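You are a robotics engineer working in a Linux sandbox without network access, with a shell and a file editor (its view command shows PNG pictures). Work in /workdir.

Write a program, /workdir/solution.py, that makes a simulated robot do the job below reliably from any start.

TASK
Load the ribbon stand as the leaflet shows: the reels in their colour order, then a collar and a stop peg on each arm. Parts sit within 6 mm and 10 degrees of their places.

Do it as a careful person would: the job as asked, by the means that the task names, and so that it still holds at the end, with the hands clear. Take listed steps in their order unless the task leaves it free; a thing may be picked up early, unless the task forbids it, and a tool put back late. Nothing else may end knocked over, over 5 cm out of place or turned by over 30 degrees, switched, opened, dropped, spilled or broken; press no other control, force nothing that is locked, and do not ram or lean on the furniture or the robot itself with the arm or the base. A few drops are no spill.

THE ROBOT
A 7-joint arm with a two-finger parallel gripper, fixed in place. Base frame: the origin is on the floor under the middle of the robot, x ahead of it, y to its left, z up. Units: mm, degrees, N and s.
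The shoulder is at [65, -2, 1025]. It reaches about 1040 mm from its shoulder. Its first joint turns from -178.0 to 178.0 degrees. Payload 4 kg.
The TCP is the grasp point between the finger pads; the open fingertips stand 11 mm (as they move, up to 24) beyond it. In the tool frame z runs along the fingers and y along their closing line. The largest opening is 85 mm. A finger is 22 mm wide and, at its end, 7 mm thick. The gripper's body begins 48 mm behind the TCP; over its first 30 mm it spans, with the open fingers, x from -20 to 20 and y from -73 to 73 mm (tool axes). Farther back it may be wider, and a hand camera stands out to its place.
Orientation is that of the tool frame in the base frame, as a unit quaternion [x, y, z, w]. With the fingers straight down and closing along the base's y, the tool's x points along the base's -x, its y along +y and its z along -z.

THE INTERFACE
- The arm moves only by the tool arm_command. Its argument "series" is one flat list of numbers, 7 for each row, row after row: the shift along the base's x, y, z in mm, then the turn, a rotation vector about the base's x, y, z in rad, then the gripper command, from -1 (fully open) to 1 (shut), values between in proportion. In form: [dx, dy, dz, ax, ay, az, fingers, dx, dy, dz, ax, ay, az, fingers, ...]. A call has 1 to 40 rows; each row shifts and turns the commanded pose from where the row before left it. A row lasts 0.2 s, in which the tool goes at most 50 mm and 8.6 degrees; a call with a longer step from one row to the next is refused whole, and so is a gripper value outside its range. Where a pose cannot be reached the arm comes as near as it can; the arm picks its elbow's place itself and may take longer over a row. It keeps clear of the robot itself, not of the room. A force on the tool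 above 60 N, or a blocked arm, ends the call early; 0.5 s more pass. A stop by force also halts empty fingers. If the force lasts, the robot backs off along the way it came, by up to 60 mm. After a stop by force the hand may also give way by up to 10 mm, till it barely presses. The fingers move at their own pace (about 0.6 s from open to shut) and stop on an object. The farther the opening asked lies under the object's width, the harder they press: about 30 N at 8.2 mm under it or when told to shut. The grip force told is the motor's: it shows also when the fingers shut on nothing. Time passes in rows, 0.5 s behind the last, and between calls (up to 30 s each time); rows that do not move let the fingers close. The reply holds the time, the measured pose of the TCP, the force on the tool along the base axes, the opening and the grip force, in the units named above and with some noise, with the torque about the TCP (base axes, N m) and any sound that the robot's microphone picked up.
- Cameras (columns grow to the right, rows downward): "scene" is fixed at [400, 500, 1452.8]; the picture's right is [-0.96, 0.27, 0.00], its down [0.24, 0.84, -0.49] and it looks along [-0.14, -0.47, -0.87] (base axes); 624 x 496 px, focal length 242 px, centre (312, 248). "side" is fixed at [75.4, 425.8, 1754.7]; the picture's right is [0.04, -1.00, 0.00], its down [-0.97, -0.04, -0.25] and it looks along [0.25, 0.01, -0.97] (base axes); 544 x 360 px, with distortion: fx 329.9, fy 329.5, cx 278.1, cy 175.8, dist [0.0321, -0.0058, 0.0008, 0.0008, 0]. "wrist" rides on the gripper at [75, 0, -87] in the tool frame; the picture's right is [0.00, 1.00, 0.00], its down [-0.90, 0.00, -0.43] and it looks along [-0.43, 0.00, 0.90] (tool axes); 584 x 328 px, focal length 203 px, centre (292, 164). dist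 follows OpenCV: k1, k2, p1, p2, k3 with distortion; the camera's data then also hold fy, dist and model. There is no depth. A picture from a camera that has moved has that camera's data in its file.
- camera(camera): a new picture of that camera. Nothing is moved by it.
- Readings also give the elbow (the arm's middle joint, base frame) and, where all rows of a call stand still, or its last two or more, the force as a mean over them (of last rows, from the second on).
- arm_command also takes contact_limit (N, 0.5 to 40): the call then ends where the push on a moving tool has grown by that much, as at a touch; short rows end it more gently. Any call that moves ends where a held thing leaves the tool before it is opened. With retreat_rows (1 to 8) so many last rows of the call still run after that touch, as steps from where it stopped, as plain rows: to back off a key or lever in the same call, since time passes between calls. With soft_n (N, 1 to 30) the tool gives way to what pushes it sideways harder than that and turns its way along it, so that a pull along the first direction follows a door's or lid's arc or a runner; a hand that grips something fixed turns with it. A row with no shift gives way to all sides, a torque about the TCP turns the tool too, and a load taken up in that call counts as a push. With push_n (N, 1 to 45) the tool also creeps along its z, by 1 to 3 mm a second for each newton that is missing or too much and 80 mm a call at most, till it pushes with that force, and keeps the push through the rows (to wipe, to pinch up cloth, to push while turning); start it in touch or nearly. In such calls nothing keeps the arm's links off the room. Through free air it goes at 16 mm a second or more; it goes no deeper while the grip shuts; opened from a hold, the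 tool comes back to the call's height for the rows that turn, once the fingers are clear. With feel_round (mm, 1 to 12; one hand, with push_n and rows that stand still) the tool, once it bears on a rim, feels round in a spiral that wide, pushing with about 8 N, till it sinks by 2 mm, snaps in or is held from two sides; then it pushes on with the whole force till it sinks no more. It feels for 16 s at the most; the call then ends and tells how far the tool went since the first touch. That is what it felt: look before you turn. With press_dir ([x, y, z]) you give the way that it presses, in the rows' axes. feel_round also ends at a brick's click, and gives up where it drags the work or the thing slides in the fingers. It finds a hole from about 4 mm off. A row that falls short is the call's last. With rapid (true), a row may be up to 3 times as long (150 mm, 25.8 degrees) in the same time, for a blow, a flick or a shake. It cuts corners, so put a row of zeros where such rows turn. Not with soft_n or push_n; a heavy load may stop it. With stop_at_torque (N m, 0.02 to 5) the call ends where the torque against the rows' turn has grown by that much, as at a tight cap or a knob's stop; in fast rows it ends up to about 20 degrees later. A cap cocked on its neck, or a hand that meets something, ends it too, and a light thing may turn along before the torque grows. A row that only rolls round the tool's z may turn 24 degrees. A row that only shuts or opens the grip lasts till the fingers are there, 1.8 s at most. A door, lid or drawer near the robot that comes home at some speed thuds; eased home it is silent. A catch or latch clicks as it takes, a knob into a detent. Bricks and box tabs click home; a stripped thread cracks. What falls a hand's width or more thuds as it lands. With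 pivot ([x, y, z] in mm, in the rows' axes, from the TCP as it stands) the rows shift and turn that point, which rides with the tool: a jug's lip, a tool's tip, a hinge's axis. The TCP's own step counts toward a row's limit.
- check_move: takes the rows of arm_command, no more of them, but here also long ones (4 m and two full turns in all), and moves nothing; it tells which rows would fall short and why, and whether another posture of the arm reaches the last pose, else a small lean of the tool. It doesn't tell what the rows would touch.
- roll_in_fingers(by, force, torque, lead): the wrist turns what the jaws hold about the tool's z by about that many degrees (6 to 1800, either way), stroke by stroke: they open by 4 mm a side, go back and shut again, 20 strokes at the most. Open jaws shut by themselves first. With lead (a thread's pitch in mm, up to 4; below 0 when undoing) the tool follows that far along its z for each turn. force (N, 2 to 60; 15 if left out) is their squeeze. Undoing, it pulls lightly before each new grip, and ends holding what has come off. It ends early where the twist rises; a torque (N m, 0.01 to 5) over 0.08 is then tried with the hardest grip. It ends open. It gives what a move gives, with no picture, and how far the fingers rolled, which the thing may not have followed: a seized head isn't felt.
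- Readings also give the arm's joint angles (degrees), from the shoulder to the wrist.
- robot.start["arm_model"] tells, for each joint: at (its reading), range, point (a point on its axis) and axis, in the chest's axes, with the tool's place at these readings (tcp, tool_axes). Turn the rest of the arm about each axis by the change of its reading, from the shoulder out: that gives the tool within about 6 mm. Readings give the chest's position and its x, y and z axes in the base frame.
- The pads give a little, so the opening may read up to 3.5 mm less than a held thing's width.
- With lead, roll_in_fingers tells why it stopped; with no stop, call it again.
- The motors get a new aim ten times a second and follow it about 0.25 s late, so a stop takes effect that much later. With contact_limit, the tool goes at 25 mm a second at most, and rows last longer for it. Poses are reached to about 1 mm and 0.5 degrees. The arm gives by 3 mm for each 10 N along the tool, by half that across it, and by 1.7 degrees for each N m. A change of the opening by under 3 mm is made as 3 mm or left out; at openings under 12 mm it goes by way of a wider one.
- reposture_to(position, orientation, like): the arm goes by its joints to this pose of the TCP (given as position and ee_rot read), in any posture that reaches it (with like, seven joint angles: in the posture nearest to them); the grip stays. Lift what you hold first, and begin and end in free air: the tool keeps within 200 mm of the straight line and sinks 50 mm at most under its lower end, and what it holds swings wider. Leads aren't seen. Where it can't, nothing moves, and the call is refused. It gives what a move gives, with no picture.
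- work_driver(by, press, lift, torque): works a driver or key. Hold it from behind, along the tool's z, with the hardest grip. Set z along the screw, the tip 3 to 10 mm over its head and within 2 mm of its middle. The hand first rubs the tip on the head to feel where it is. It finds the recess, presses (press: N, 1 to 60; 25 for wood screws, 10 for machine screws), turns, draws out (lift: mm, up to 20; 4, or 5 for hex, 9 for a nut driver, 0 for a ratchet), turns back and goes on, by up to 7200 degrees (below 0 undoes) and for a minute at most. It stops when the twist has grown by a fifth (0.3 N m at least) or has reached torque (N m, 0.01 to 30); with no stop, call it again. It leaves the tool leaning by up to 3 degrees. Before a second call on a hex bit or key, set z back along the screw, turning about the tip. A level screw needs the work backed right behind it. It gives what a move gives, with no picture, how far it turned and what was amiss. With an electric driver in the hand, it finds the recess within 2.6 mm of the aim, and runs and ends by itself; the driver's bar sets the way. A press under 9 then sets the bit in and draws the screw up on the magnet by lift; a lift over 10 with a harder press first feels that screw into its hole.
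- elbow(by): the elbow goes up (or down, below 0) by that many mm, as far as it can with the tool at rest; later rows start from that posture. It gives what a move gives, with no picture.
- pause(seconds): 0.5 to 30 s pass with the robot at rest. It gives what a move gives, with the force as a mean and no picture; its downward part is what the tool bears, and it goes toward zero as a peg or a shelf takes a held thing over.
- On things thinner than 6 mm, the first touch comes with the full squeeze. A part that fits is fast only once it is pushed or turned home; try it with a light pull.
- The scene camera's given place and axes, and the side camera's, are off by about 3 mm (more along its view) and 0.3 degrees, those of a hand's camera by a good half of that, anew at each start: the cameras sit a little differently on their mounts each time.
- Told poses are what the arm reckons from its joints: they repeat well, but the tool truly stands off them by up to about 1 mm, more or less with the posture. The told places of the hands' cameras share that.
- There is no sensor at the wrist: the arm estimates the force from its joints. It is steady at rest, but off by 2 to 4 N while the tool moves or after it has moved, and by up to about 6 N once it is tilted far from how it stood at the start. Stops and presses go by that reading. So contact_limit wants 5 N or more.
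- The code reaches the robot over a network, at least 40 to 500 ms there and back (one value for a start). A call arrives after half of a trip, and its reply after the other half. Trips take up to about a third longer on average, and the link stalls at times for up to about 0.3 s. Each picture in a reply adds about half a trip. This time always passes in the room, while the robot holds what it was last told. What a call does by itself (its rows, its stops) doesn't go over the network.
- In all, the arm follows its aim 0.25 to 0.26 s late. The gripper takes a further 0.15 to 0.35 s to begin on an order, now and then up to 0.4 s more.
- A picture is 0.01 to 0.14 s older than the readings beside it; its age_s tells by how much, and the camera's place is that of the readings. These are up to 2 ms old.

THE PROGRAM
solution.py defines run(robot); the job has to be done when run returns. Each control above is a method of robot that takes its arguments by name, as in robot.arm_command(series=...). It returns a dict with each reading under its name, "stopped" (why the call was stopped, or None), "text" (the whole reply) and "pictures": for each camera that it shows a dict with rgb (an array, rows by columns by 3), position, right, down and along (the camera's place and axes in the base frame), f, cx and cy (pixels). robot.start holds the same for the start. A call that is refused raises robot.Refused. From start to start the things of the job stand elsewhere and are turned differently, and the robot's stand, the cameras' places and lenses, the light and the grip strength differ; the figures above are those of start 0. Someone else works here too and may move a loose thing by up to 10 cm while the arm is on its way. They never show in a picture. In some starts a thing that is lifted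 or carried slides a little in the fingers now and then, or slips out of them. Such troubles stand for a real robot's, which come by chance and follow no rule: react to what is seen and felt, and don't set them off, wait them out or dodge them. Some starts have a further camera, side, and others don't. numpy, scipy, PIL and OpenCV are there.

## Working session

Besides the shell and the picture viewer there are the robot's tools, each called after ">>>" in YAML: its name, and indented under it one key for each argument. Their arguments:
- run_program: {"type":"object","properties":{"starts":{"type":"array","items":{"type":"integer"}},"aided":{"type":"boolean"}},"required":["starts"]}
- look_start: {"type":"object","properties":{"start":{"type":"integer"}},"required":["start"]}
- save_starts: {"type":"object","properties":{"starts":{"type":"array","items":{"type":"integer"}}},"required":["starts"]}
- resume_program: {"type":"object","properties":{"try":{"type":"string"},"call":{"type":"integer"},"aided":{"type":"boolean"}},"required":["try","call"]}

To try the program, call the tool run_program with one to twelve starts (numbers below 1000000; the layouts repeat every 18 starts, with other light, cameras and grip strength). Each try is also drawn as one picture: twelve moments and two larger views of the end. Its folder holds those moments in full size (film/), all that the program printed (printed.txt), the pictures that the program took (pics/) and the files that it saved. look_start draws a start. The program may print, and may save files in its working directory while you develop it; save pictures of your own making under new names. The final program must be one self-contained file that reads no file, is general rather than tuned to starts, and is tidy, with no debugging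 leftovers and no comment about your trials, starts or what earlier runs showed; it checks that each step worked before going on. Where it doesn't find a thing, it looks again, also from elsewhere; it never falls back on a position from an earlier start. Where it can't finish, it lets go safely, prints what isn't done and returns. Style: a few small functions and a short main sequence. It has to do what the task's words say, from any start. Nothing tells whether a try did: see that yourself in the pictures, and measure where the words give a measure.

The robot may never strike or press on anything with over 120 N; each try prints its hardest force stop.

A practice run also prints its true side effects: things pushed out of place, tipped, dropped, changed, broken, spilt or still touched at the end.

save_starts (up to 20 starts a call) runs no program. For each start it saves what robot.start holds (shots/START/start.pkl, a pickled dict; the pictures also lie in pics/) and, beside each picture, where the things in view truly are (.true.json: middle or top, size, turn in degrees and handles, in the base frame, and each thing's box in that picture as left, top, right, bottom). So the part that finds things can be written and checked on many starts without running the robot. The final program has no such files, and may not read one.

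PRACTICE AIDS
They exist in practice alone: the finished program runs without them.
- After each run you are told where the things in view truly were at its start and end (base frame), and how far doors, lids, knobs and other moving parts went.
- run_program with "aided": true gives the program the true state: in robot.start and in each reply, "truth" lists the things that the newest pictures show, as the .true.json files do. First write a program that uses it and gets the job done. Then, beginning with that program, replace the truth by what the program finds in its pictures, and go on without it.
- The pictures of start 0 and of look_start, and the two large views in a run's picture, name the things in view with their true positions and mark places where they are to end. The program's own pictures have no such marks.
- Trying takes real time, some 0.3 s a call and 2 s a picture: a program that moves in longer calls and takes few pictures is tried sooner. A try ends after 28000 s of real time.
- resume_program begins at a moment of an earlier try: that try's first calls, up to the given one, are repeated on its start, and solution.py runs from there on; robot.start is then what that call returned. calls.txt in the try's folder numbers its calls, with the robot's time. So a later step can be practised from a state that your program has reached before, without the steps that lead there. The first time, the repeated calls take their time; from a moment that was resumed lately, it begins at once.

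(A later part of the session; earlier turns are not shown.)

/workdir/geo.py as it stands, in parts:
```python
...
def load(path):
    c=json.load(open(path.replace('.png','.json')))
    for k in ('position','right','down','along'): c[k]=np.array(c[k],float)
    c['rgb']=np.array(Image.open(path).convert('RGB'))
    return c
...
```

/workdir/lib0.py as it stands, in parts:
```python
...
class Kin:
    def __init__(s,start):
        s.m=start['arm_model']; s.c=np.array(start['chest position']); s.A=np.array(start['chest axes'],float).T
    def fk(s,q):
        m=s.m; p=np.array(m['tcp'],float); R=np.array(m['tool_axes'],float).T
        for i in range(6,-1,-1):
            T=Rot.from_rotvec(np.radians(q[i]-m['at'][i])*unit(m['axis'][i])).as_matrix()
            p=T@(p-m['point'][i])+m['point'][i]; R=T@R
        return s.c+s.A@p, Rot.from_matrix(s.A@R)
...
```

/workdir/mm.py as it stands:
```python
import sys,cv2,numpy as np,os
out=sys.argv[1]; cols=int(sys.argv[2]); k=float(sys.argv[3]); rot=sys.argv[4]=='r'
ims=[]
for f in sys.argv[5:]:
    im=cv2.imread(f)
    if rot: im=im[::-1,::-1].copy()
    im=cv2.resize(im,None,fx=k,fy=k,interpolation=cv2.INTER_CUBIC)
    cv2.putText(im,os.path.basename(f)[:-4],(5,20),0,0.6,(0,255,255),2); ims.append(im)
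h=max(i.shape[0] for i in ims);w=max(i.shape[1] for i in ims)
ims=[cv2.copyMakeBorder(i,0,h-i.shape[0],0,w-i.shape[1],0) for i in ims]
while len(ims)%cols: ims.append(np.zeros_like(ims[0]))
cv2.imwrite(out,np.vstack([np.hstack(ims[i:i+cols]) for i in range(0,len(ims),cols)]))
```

View /workdir/start0/pics/000_scene.png

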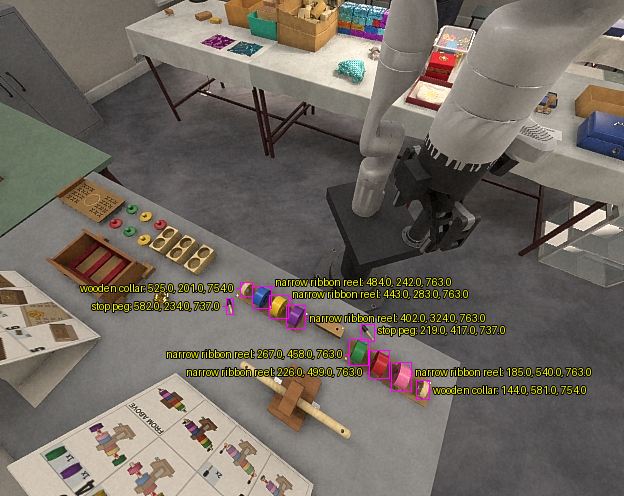

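```bash
cd /workdir; ls shots/3 shots/3/pics; cat shots/3/pics/*scene.true.json | head -c 2500; echo; python3 - <<'E'
import pickle,numpy as np
for i in range(36):
    s=pickle.load(open(f'shots/{i}/start.pkl','rb'))
    print(i,s['position'],s['ee_rot'],s['joint angles'],list(s['pictures']),np.round(s['pictures']['scene']['position']),s['chest position'], round(s['pictures']['scene']['f']))
E
```

```text
shots/3:
pics
start.pkl

shots/3/pics:
000_scene.json
000_scene.png
000_scene.true.json
000_side.json
000_side.png
000_side.true.json
000_wrist.json
000_wrist.png
000_wrist.true.json
{"time_s": 0.0, "things": [{"name": "narrow ribbon reel", "centre": [262.0, 464.0, 763.0], "size": [58.0, 58.0, 26.0], "yaw": 130.0, "tilt": 90, "foot_top_z": [734.0, 792.0], "box": [363, 358, 391, 388]}, {"name": "narrow ribbon reel", "centre": [478.0, 247.0, 763.0], "size": [58.0, 58.0, 26.0], "yaw": 130.0, "tilt": 90, "foot_top_z": [734.0, 792.0], "box": [267, 263, 292, 288]}, {"name": "narrow ribbon reel", "centre": [303.0, 423.0, 763.0], "size": [58.0, 58.0, 26.0], "yaw": 130.0, "tilt": 90, "foot_top_z": [734.0, 792.0], "box": [343, 339, 370, 367]}, {"name": "narrow ribbon reel", "centre": [519.0, 206.0, 763.0], "size": [58.0, 58.0, 26.0], "yaw": 130.0, "tilt": 90, "foot_top_z": [734.0, 792.0], "box": [251, 247, 276, 272]}, {"name": "narrow ribbon reel", "centre": [221.0, 505.0, 763.0], "size": [58.0, 58.0, 26.0], "yaw": 130.0, "tilt": 90, "foot_top_z": [734.0, 792.0], "box": [384, 379, 413, 411]}, {"name": "narrow ribbon reel", "centre": [437.0, 288.0, 763.0], "size": [58.0, 58.0, 26.0], "yaw": 130.0, "tilt": 90, "foot_top_z": [734.0, 792.0], "box": [283, 279, 309, 305]}, {"name": "wooden collar", "centre": [180.0, 546.0, 754.0], "size": [40.0, 40.0, 14.0], "yaw": -49.0, "tilt": 90,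 "foot_top_z": [734.0, 774.0], "box": [411, 407, 429, 428]}, {"name": "stop peg", "centre": [384.0, 241.0, 737.0], "size": [14.0, 14.0, 48.0], "yaw": 80.0, "tilt": 90, "foot_top_z": [730.0, 744.0], "box": [309, 273, 328, 279]}, {"name": "wooden collar", "centre": [560.0, 165.0, 754.0], "size": [40.0, 40.0, 14.0], "yaw": -49.0, "tilt": 90, "foot_top_z": [734.0, 774.0], "box": [242, 239, 257, 253]}, {"name": "stop peg", "centre": [342.0, 523.0, 737.0], "size": [14.0, 14.0, 48.0], "yaw": -179.0, "tilt": 90, "foot_top_z": [730.0, 744.0], "box": [335, 391, 342, 417]}]}
0 [185.3, 327.4, 1133.6] [0.0, 1.0, 0.0, 0.0] [68.9, 4.9, 0.0, 85.2, 0.0, 89.9, 111.1] ['scene', 'wrist', 'side'] [ 400.  500. 1453.] [-0.1, -0.1, 1024.8] 242
1 [248.3, 282.1, 1152.4] [0.001, 1.0, -0.001, -0.001] [55.9, 3.6, -0.2, 83.3, 0.0, 93.3, 123.9] ['scene', 'wrist', 'side'] [ 400.  500. 1453.] [-0.2, -0.2, 1024.8] 234
2 [-39.6, 374.5, 1159.8] [0.001, 1.0, 0.001, 0.0] [85.5, 11.7, -25.3, 73.6, 5.0, 95.6, 70.1] ['scene', 'wrist', 'side'] [ 400.  500. 1453.] [-0.1, 0.0, 1024.6] 209
3 [370.8, 272.2, 1154.4] [-0.001, 1.0, 0.001, 0.0] [39.5, 13.8, -2.0, 70.6, 0.4, 95.5, 138.6] ['scene', 'wrist', 'side'] [ 400.  500. 1453.] [0.0, 0.1, 1024.9] 302
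4 [314.6, 334.7, 1097.6] [-0.001, 1.0, 0.0, 0.0] [58.1, 14.7, 7.6, 79.9, -1.9, 85.6, 129.4] ['scene', 'wrist', 'side'] [ 400.  500. 1453.] [-0.0, -0.1, 1024.8] 244
5 [366.4, 85.4, 1161.5] [0.0, 1.0, 0.0, 0.001] [115.6, -18.5, 75.9, 86.3, 18.1, 97.8, 142.2] ['scene', 'wrist', 'side'] [ 220.  500. 1453.] [-0.0, -0.1, 1025.0] 238
6 [388.7, 244.8, 1164.2] [0.0, 1.0, 0.0, -0.001] [32.5, 13.8, -5.5, 69.0, 1.2, 97.4, 142.3] ['scene', 'wrist', 'side'] [ 220.  500. 1453.] [-0.0, -0.1, 1025.0] 253
7 [121.0, 356.1, 1147.2] [-0.001, 1.0, 0.001, 0.0] [79.4, 6.4, -0.8, 81.0, 0.1, 92.5, 99.9] ['scene', 'wrist', 'side'] [ 220.  500. 1453.] [0.2, 0.0, 1024.8] 248
8 [185.7, 327.3, 1156.7] [0.0, 1.0, 0.0, 0.0] [68.9, 5.0, 0.1, 80.9, 0.0, 94.1, 111.2] ['scene', 'wrist', 'side'] [  50.  650. 1453.] [0.0, 0.1, 1024.9] 276
9 [457.9, 172.1, 1058.4] [0.0, 1.0, 0.0, 0.0] [-6.3, 22.8, -44.2, 82.4, 15.9, 81.1, 141.9] ['scene', 'wrist', 'side'] [ 220.  650. 1453.] [-0.1, -0.0, 1024.6] 277
10 [-8.0, 376.0, 1073.3] [0.0, 1.0, 0.0, 0.0] [95.5, 10.1, -5.6, 90.2, 1.0, 79.6, 78.9] ['scene', 'wrist', 'side'] [ 400.  650. 1453.] [0.1, 0.1, 1024.8] 209
11 [428.4, 333.1, 1067.1] [0.0, 1.0, 0.0, 0.0] [41.0, 25.9, -1.6, 69.0, 0.7, 85.1, 137.5] ['scene', 'wrist', 'side'] [  50.  650. 1453.] [0.1, 0.1, 1024.6] 302
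12 [133.1, 352.1, 1160.3] [-0.001, 1.0, 0.001, 0.0] [79.2, 6.2, 1.3, 78.9, -0.1, 94.8, 102.1] ['scene', 'wrist', 'side'] [ 400.  650. 1453.] [-0.1, 0.2, 1024.8] 271
13 [360.0, 107.6, 1165.4] [0.001, 1.0, -0.001, -0.001] [0.0, 1.5, -20.2, 83.2, 0.6, 95.5, 159.8] ['scene', 'wrist', 'side'] [ 400.  650. 1453.] [-0.3, 0.0, 1024.9] 279
14 [448.4, 78.8, 1087.5] [0.001, 1.0, 0.001, 0.0] [-37.1, 28.3, -77.5, 84.2, 27.5, 89.1, 140.7] ['scene', 'wrist', 'side'] [  50.  500. 1453.] [-0.1, 0.1, 1024.8] 287
15 [11.5, 376.2, 1132.9] [0.0, 1.0, 0.0, 0.001] [96.5, 8.9, -0.8, 80.8, 0.2, 90.3, 82.7] ['scene', 'wrist', 'side'] [ 220.  500. 1453.] [-0.1, 0.0, 1024.7] 209
16 [433.3, 101.2, 1077.4] [0.0, 1.0, 0.0, 0.0] [-33.4, 23.8, -71.4, 87.5, 22.6, 84.9, 141.5] ['scene', 'wrist', 'side'] [ 220.  500. 1453.] [-0.0, 0.0, 1024.8] 260
17 [188.9, 325.1, 1123.0] [0.0, 1.0, 0.0, 0.001] [67.9, 4.8, -0.3, 87.3, 0.1, 87.8, 111.8] ['scene', 'wrist', 'side'] [ 220.  500. 1453.] [0.0, -0.1, 1024.8] 295
18 [-23.3, 375.6, 1132.9] [0.0, 1.0, 0.001, 0.0] [91.2, 10.2, -13.9, 79.6, 2.4, 90.4, 75.2] ['scene', 'wrist', 'side'] [ 400.  500. 1453.] [0.1, 0.2, 1024.9] 258
19 [156.5, 342.0, 1103.1] [0.0, 1.0, 0.0, 0.0] [73.6, 5.8, -0.5, 89.8, 0.0, 84.4, 106.0] ['scene', 'wrist', 'side'] [ 220.  500. 1453.] [0.2, -0.2, 1024.7] 245
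20 [334.3, 253.8, 1090.3] [0.001, 1.0, 0.0, 0.001] [37.9, 8.7, -5.7, 88.9, 0.9, 82.4, 136.3] ['scene', 'wrist', 'side'] [ 400.  500. 1453.] [0.1, 0.2, 1024.7] 288
21 [167.9, 336.6, 1101.4] [0.0, 1.0, 0.0, 0.0] [70.9, 5.6, -1.3, 90.3, 0.2, 84.1, 107.9] ['scene', 'wrist', 'side'] [ 400.  500. 1453.] [-0.2, 0.1, 1024.7] 264
22 [164.4, 338.0, 1113.2] [0.0, 1.0, 0.0, 0.0] [72.6, 5.5, 0.0, 88.3, 0.0, 86.2, 107.4] ['scene', 'wrist', 'side'] [ 220.  500. 1453.] [0.1, -0.1, 1024.7] 269
23 [375.8, 6.8, 1163.7] [0.001, 1.0, 0.0, 0.0] [109.5, -28.2, 69.0, 86.1, 27.0, 103.2, 143.6] ['scene', 'wrist', 'side'] [ 220.  500. 1453.] [-0.1, 0.1, 1025.1] 234
24 [230.9, 397.8, 1066.7] [0.0, 1.0, 0.0, 0.0] [65.5, 17.0, -1.4, 82.4, 0.4, 80.6, 113.0] ['scene', 'wrist', 'side'] [ 400.  650. 1453.] [0.0, -0.0, 1024.8] 245
25 [166.6, 424.5, 1077.0] [0.0, 1.0, 0.0, 0.0] [76.4, 17.4, 1.0, 79.9, -0.3, 82.7, 104.6] ['scene', 'wrist', 'side'] [ 400.  500. 1453.] [-0.1, 0.0, 1024.9] 283
26 [375.2, 265.8, 1149.5] [0.0, 1.0, 0.0, 0.0] [38.2, 13.6, -2.4, 71.8, 0.6, 94.5, 139.5] ['scene', 'wrist', 'side'] [  50.  500. 1453.] [0.0, 0.1, 1024.8] 265
27 [521.0, 154.8, 1094.5] [0.0, 1.0, 0.001, 0.0] [-4.0, 29.2, -41.0, 65.7, 18.6, 91.3, 147.2] ['scene', 'wrist', 'side'] [ 220.  500. 1453.] [-0.1, 0.0, 1024.7] 235
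28 [452.7, 284.1, 1072.3] [0.0, 1.0, 0.002, -0.001] [30.3, 24.4, -8.8, 70.7, 3.5, 85.1, 141.4] ['scene', 'wrist', 'side'] [ 400.  500. 1453.] [-0.0, -0.0, 1024.8] 247
29 [298.1, 321.8, 1090.9] [0.0, 1.0, 0.0, 0.0] [52.5, 12.1, -1.1, 84.4, 0.3, 83.5, 126.4] ['scene', 'wrist', 'side'] [ 400.  500. 1453.] [0.1, -0.1, 1024.8] 273
30 [247.8, 283.4, 1129.2] [-0.001, 1.0, 0.0, -0.001] [53.9, 3.6, -2.5, 87.6, 0.1, 88.9, 123.7] ['scene', 'wrist', 'side'] [ 400.  650. 1453.] [-0.0, 0.0, 1024.9] 259
31 [202.6, 317.1, 1142.4] [0.0, 1.0, 0.0, 0.0] [65.3, 4.6, -0.4, 84.0, 0.0, 91.4, 114.4] ['scene', 'wrist', 'side'] [ 400.  650. 1453.] [-0.1, 0.1, 1024.8] 238
32 [349.0, 140.0, 1152.4] [0.0, 1.0, 0.0, 0.0] [13.7, 1.4, -12.4, 85.7, 0.3, 93.0, 154.0] ['scene', 'wrist', 'side'] [ 220.  500. 1453.] [0.0, 0.1, 1024.6] 289
33 [374.7, 37.1, 1148.4] [0.0, 1.0, 0.0, 0.0] [111.0, -24.6, 72.1, 88.9, 23.6, 98.3, 143.0] ['scene', 'wrist', 'side'] [ 220.  650. 1453.] [0.1, 0.0, 1024.7] 209
34 [12.2, 375.6, 1140.1] [0.0, 1.0, 0.001, 0.0] [98.4, 8.7, 1.7, 79.7, -0.3, 91.5, 83.3] ['scene', 'wrist', 'side'] [ 400.  500. 1453.] [-0.1, 0.2, 1025.0] 209
35 [-24.0, 375.2, 1075.6] [0.002, 1.0, 0.0, -0.001] [85.4, 11.4, -21.0, 89.1, 4.0, 80.2, 73.2] ['scene', 'wrist', 'side'] [ 220.  500. 1453.] [0.1, -0.1, 1024.8] 251
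```

```bash
cd /workdir; python3 mm.py v/a.png 3 0.9 n shots/{3,25,27,32,20,29}/pics/000_wrist.png; cat shots/3/pics/000_wrist.json; ls runs/005_start0 runs/005_start0/pics | head -30
```

```text
{"position": [294.9, 272.2, 1240.7], "right": [-0.0018, 1.0, 0.0026], "down": [0.903, 0.0005, 0.4297], "along": [0.4297, 0.0032, -0.903], "f": 202.7, "cx": 292.0, "cy": 164.0, "age_s": 0.029}runs/005_start0:
calls.txt
film
film.png
pics
printed.txt
solution.py

runs/005_start0/pics:
000_scene.json
000_scene.png
000_side.json
000_side.png
000_wrist.json
000_wrist.png
004_wrist.json
004_wrist.png
007_wrist.json
007_wrist.png
010_wrist.json
010_wrist.png
012_wrist.json
012_wrist.png
021_wrist.json
021_wrist.png
025_wrist.json
025_wrist.png
028_wrist.json
028_wrist.png
031_wrist.json
```

View /workdir/v/a.png

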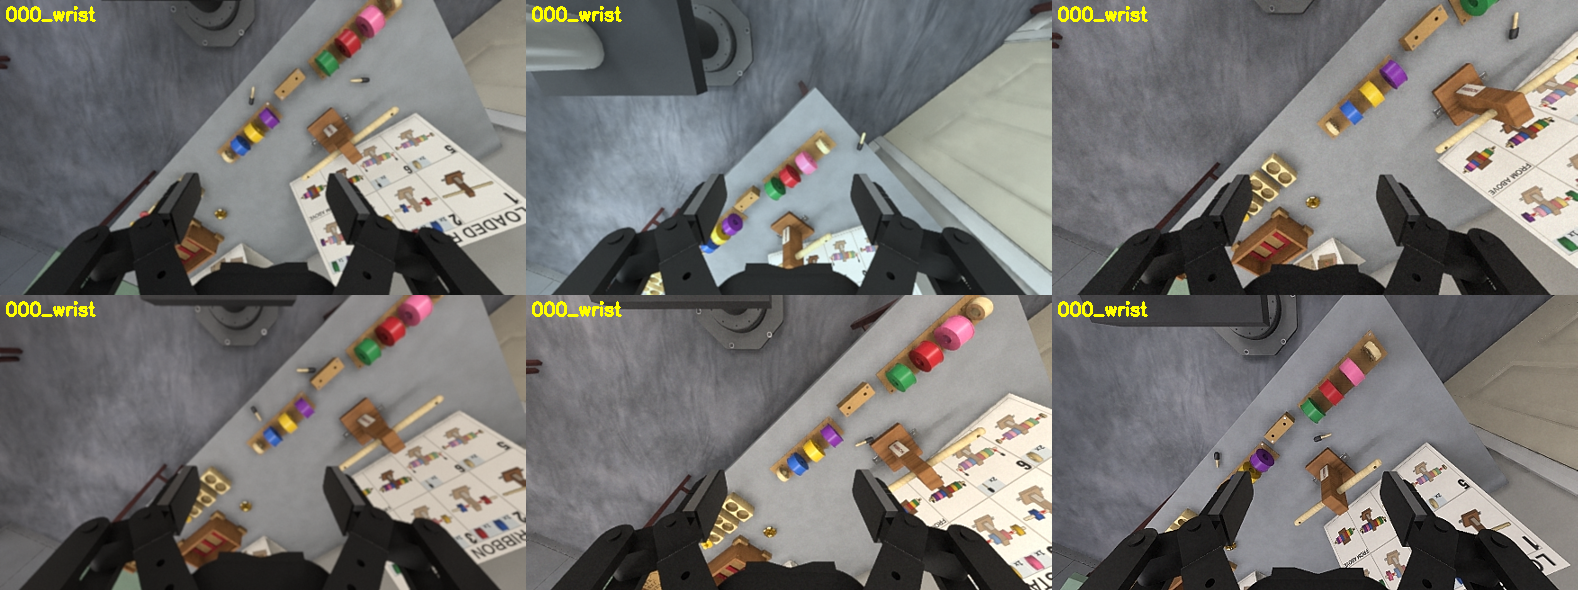

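```bash
mkdir -p /workdir/dev && cd /workdir && cat > dev/base.py <<'E'
import cv2
import numpy as np
from scipy.optimize import least_squares
from scipy.spatial.transform import Rotation

UP = np.array([0.0, 0.0, 1.0])
LENS = np.array([75.0, 0.0, -87.0])     # the wrist camera in the tool frame
OPEN = 85.2


def unit(v):
    return v / np.linalg.norm(v, axis=-1, keepdims=True)


def level(heading):
    return np.array([np.cos(np.radians(heading)), np.sin(np.radians(heading)), 0.0])


def bearing(v):
    return np.degrees(np.arctan2(v[1], v[0]))


def wrap(angle):
    return (angle + 180) % 360 - 180


def attitude(heading, pitch=0.0):
    """Fingers down and camera facing `heading`, then the fingers tipped that way by `pitch`."""
    return Rotation.from_euler("ZY", [heading, 180 - pitch], degrees=True)


class Arm:
    def __init__(self, robot):
        self.robot, self.state, self.opening = robot, robot.start, OPEN
        self.shoulder = np.array(robot.start["chest position"])

    @property
    def position(self):
        return np.array(self.state["position"], float)

    @property
    def rotation(self):
        return Rotation.from_quat(self.state["ee_rot"])

    def move(self, position, rotation=None, step=40.0, **stops):
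        shift = position - self.position
        turn = np.zeros(3) if rotation is None else (rotation * self.rotation.inv()).as_rotvec()
        n = int(max(np.linalg.norm(shift) / step, np.linalg.norm(turn) / 0.12)) + 1
        rows = [[*(shift / n), *(turn / n), 1 - 2 * self.opening / OPEN]] * n
        for i in range(0, n, 40):
            self.state = self.robot.arm_command(series=np.ravel(rows[i:i + 40]).tolist(), **stops)
            if self.state["stopped"]:
                return False
        return True

    def posture(self, position, rotation):
        """Joint angles with the elbow up for a pose, and by how much they miss it."""
        model = self.robot.start["arm_model"]
        frame = np.vstack([model["tcp"], model["tcp"] + 300 * np.array(model["tool_axes"])])
        goal = position - self.shoulder + np.vstack([np.zeros(3), 300 * rotation.as_matrix().T])

        def miss(angles):
            points = frame
            for angle, at, axis, point in list(zip(np.insert(angles, 2, 0), model["at"], model["axis"], model["point"]))[::-1]:
                points = Rotation.from_rotvec(np.radians(angle - at) * np.array(axis)).apply(points - point) + point
            return (points - goal).ravel()

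        base = bearing(position - rotation.apply([0, 0, 310]) - self.shoulder)
        roll = wrap(180 - base + bearing(rotation.apply([-1, 0, 0])))
        fit = least_squares(miss, [base, 30, 70, 0, 80, roll])
        return wrap(np.insert(fit.x, 2, 0)), np.abs(fit.fun).max()

    def swing(self, position, rotation):
        like = self.posture(position, rotation)[0]
        self.state = self.robot.reposture_to(position=position.tolist(), orientation=rotation.as_quat().tolist(), like=like.tolist())
E
cat dev/base.py > solution.py; cat >> solution.py <<'E'

def run(robot):
    a=Arm(robot)
    az=bearing(a.position-a.shoulder)
    for k,azz in enumerate((az,45)):
        R=attitude(azz-180,-15)
        for s in (-80,80):
            eye=level(azz)*480+level(azz+90)*s+UP*1230
            p=eye-R.apply(LENS)
            print(a.posture(p,R))
            if s<0 and k==0: a.swing(p,R)
            else: a.move(p,R)
            print(a.state['t'],a.position-p,a.state['joint angles'],a.state['stopped'])
            robot.camera(camera='wrist')
E
python3 - <<'E'
import sys; sys.path.insert(0,'/workdir'); sys.path.insert(0,'/workdir/dev')
import base,lib0,numpy as np,pickle
print((base.attitude(-40,25)*lib0.ori(-40,25).inv()).magnitude())
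class R: start=pickle.load(open('/workdir/shots/0/start.pkl','rb'))
a=base.Arm(R); print(R.start['arm_model'])
print(a.posture(np.array([400,400,900.]),base.attitude(-45)), lib0.Kin(R.start).ik(np.array([400,400,900.]),lib0.ori(-45)))
E
```

```text
1.3619512758127423e-16
{'at': [68.85, 4.94, 0.01, 85.22, 0.02, 89.85, 111.12], 'range': [[-175.0, 175.0], [-126.0, 126.0], [-175.0, 175.0], [2.0, 145.0], [-175.0, 175.0], [-117.0, 117.0], [-175.0, 175.0]], 'point': [[60.0, 0.0, -128.4], [65.0, -1.9, 0.0], [77.5, 12.6, 209.6], [78.1, 31.8, 419.2], [147.3, 228.5, 418.6], [185.4, 327.4, 418.3], [185.3, 327.4, 250.9]], 'axis': [[0.0, 0.0, 1.0], [-0.9327, 0.3608, 0.0], [-0.0311, -0.0803, -0.9963], [-0.9326, 0.3609, 0.0], [-0.3609, -0.9326, 0.0028], [-0.9326, 0.3609, -0.0004], [-0.0003, 0.0003, 1.0]], 'slides': [False, False, False, False, False, False, False], 'tcp': [185.3, 327.3, 108.8], 'tool_axes': [[-1.0, 0.0005, -0.0003], [0.0005, 1.0, -0.0003], [0.0003, -0.0003, -1.0]]}
(array([49.48, 36.57,  0.  , 82.6 ,  0.  , 60.83, 85.51]), np.float64(3.288056183237131e-05)) (array([49.48, 36.57,  0.  , 82.6 ,  0.  , 60.83, 85.51]), np.float64(1.4047055501168211e-10))
```

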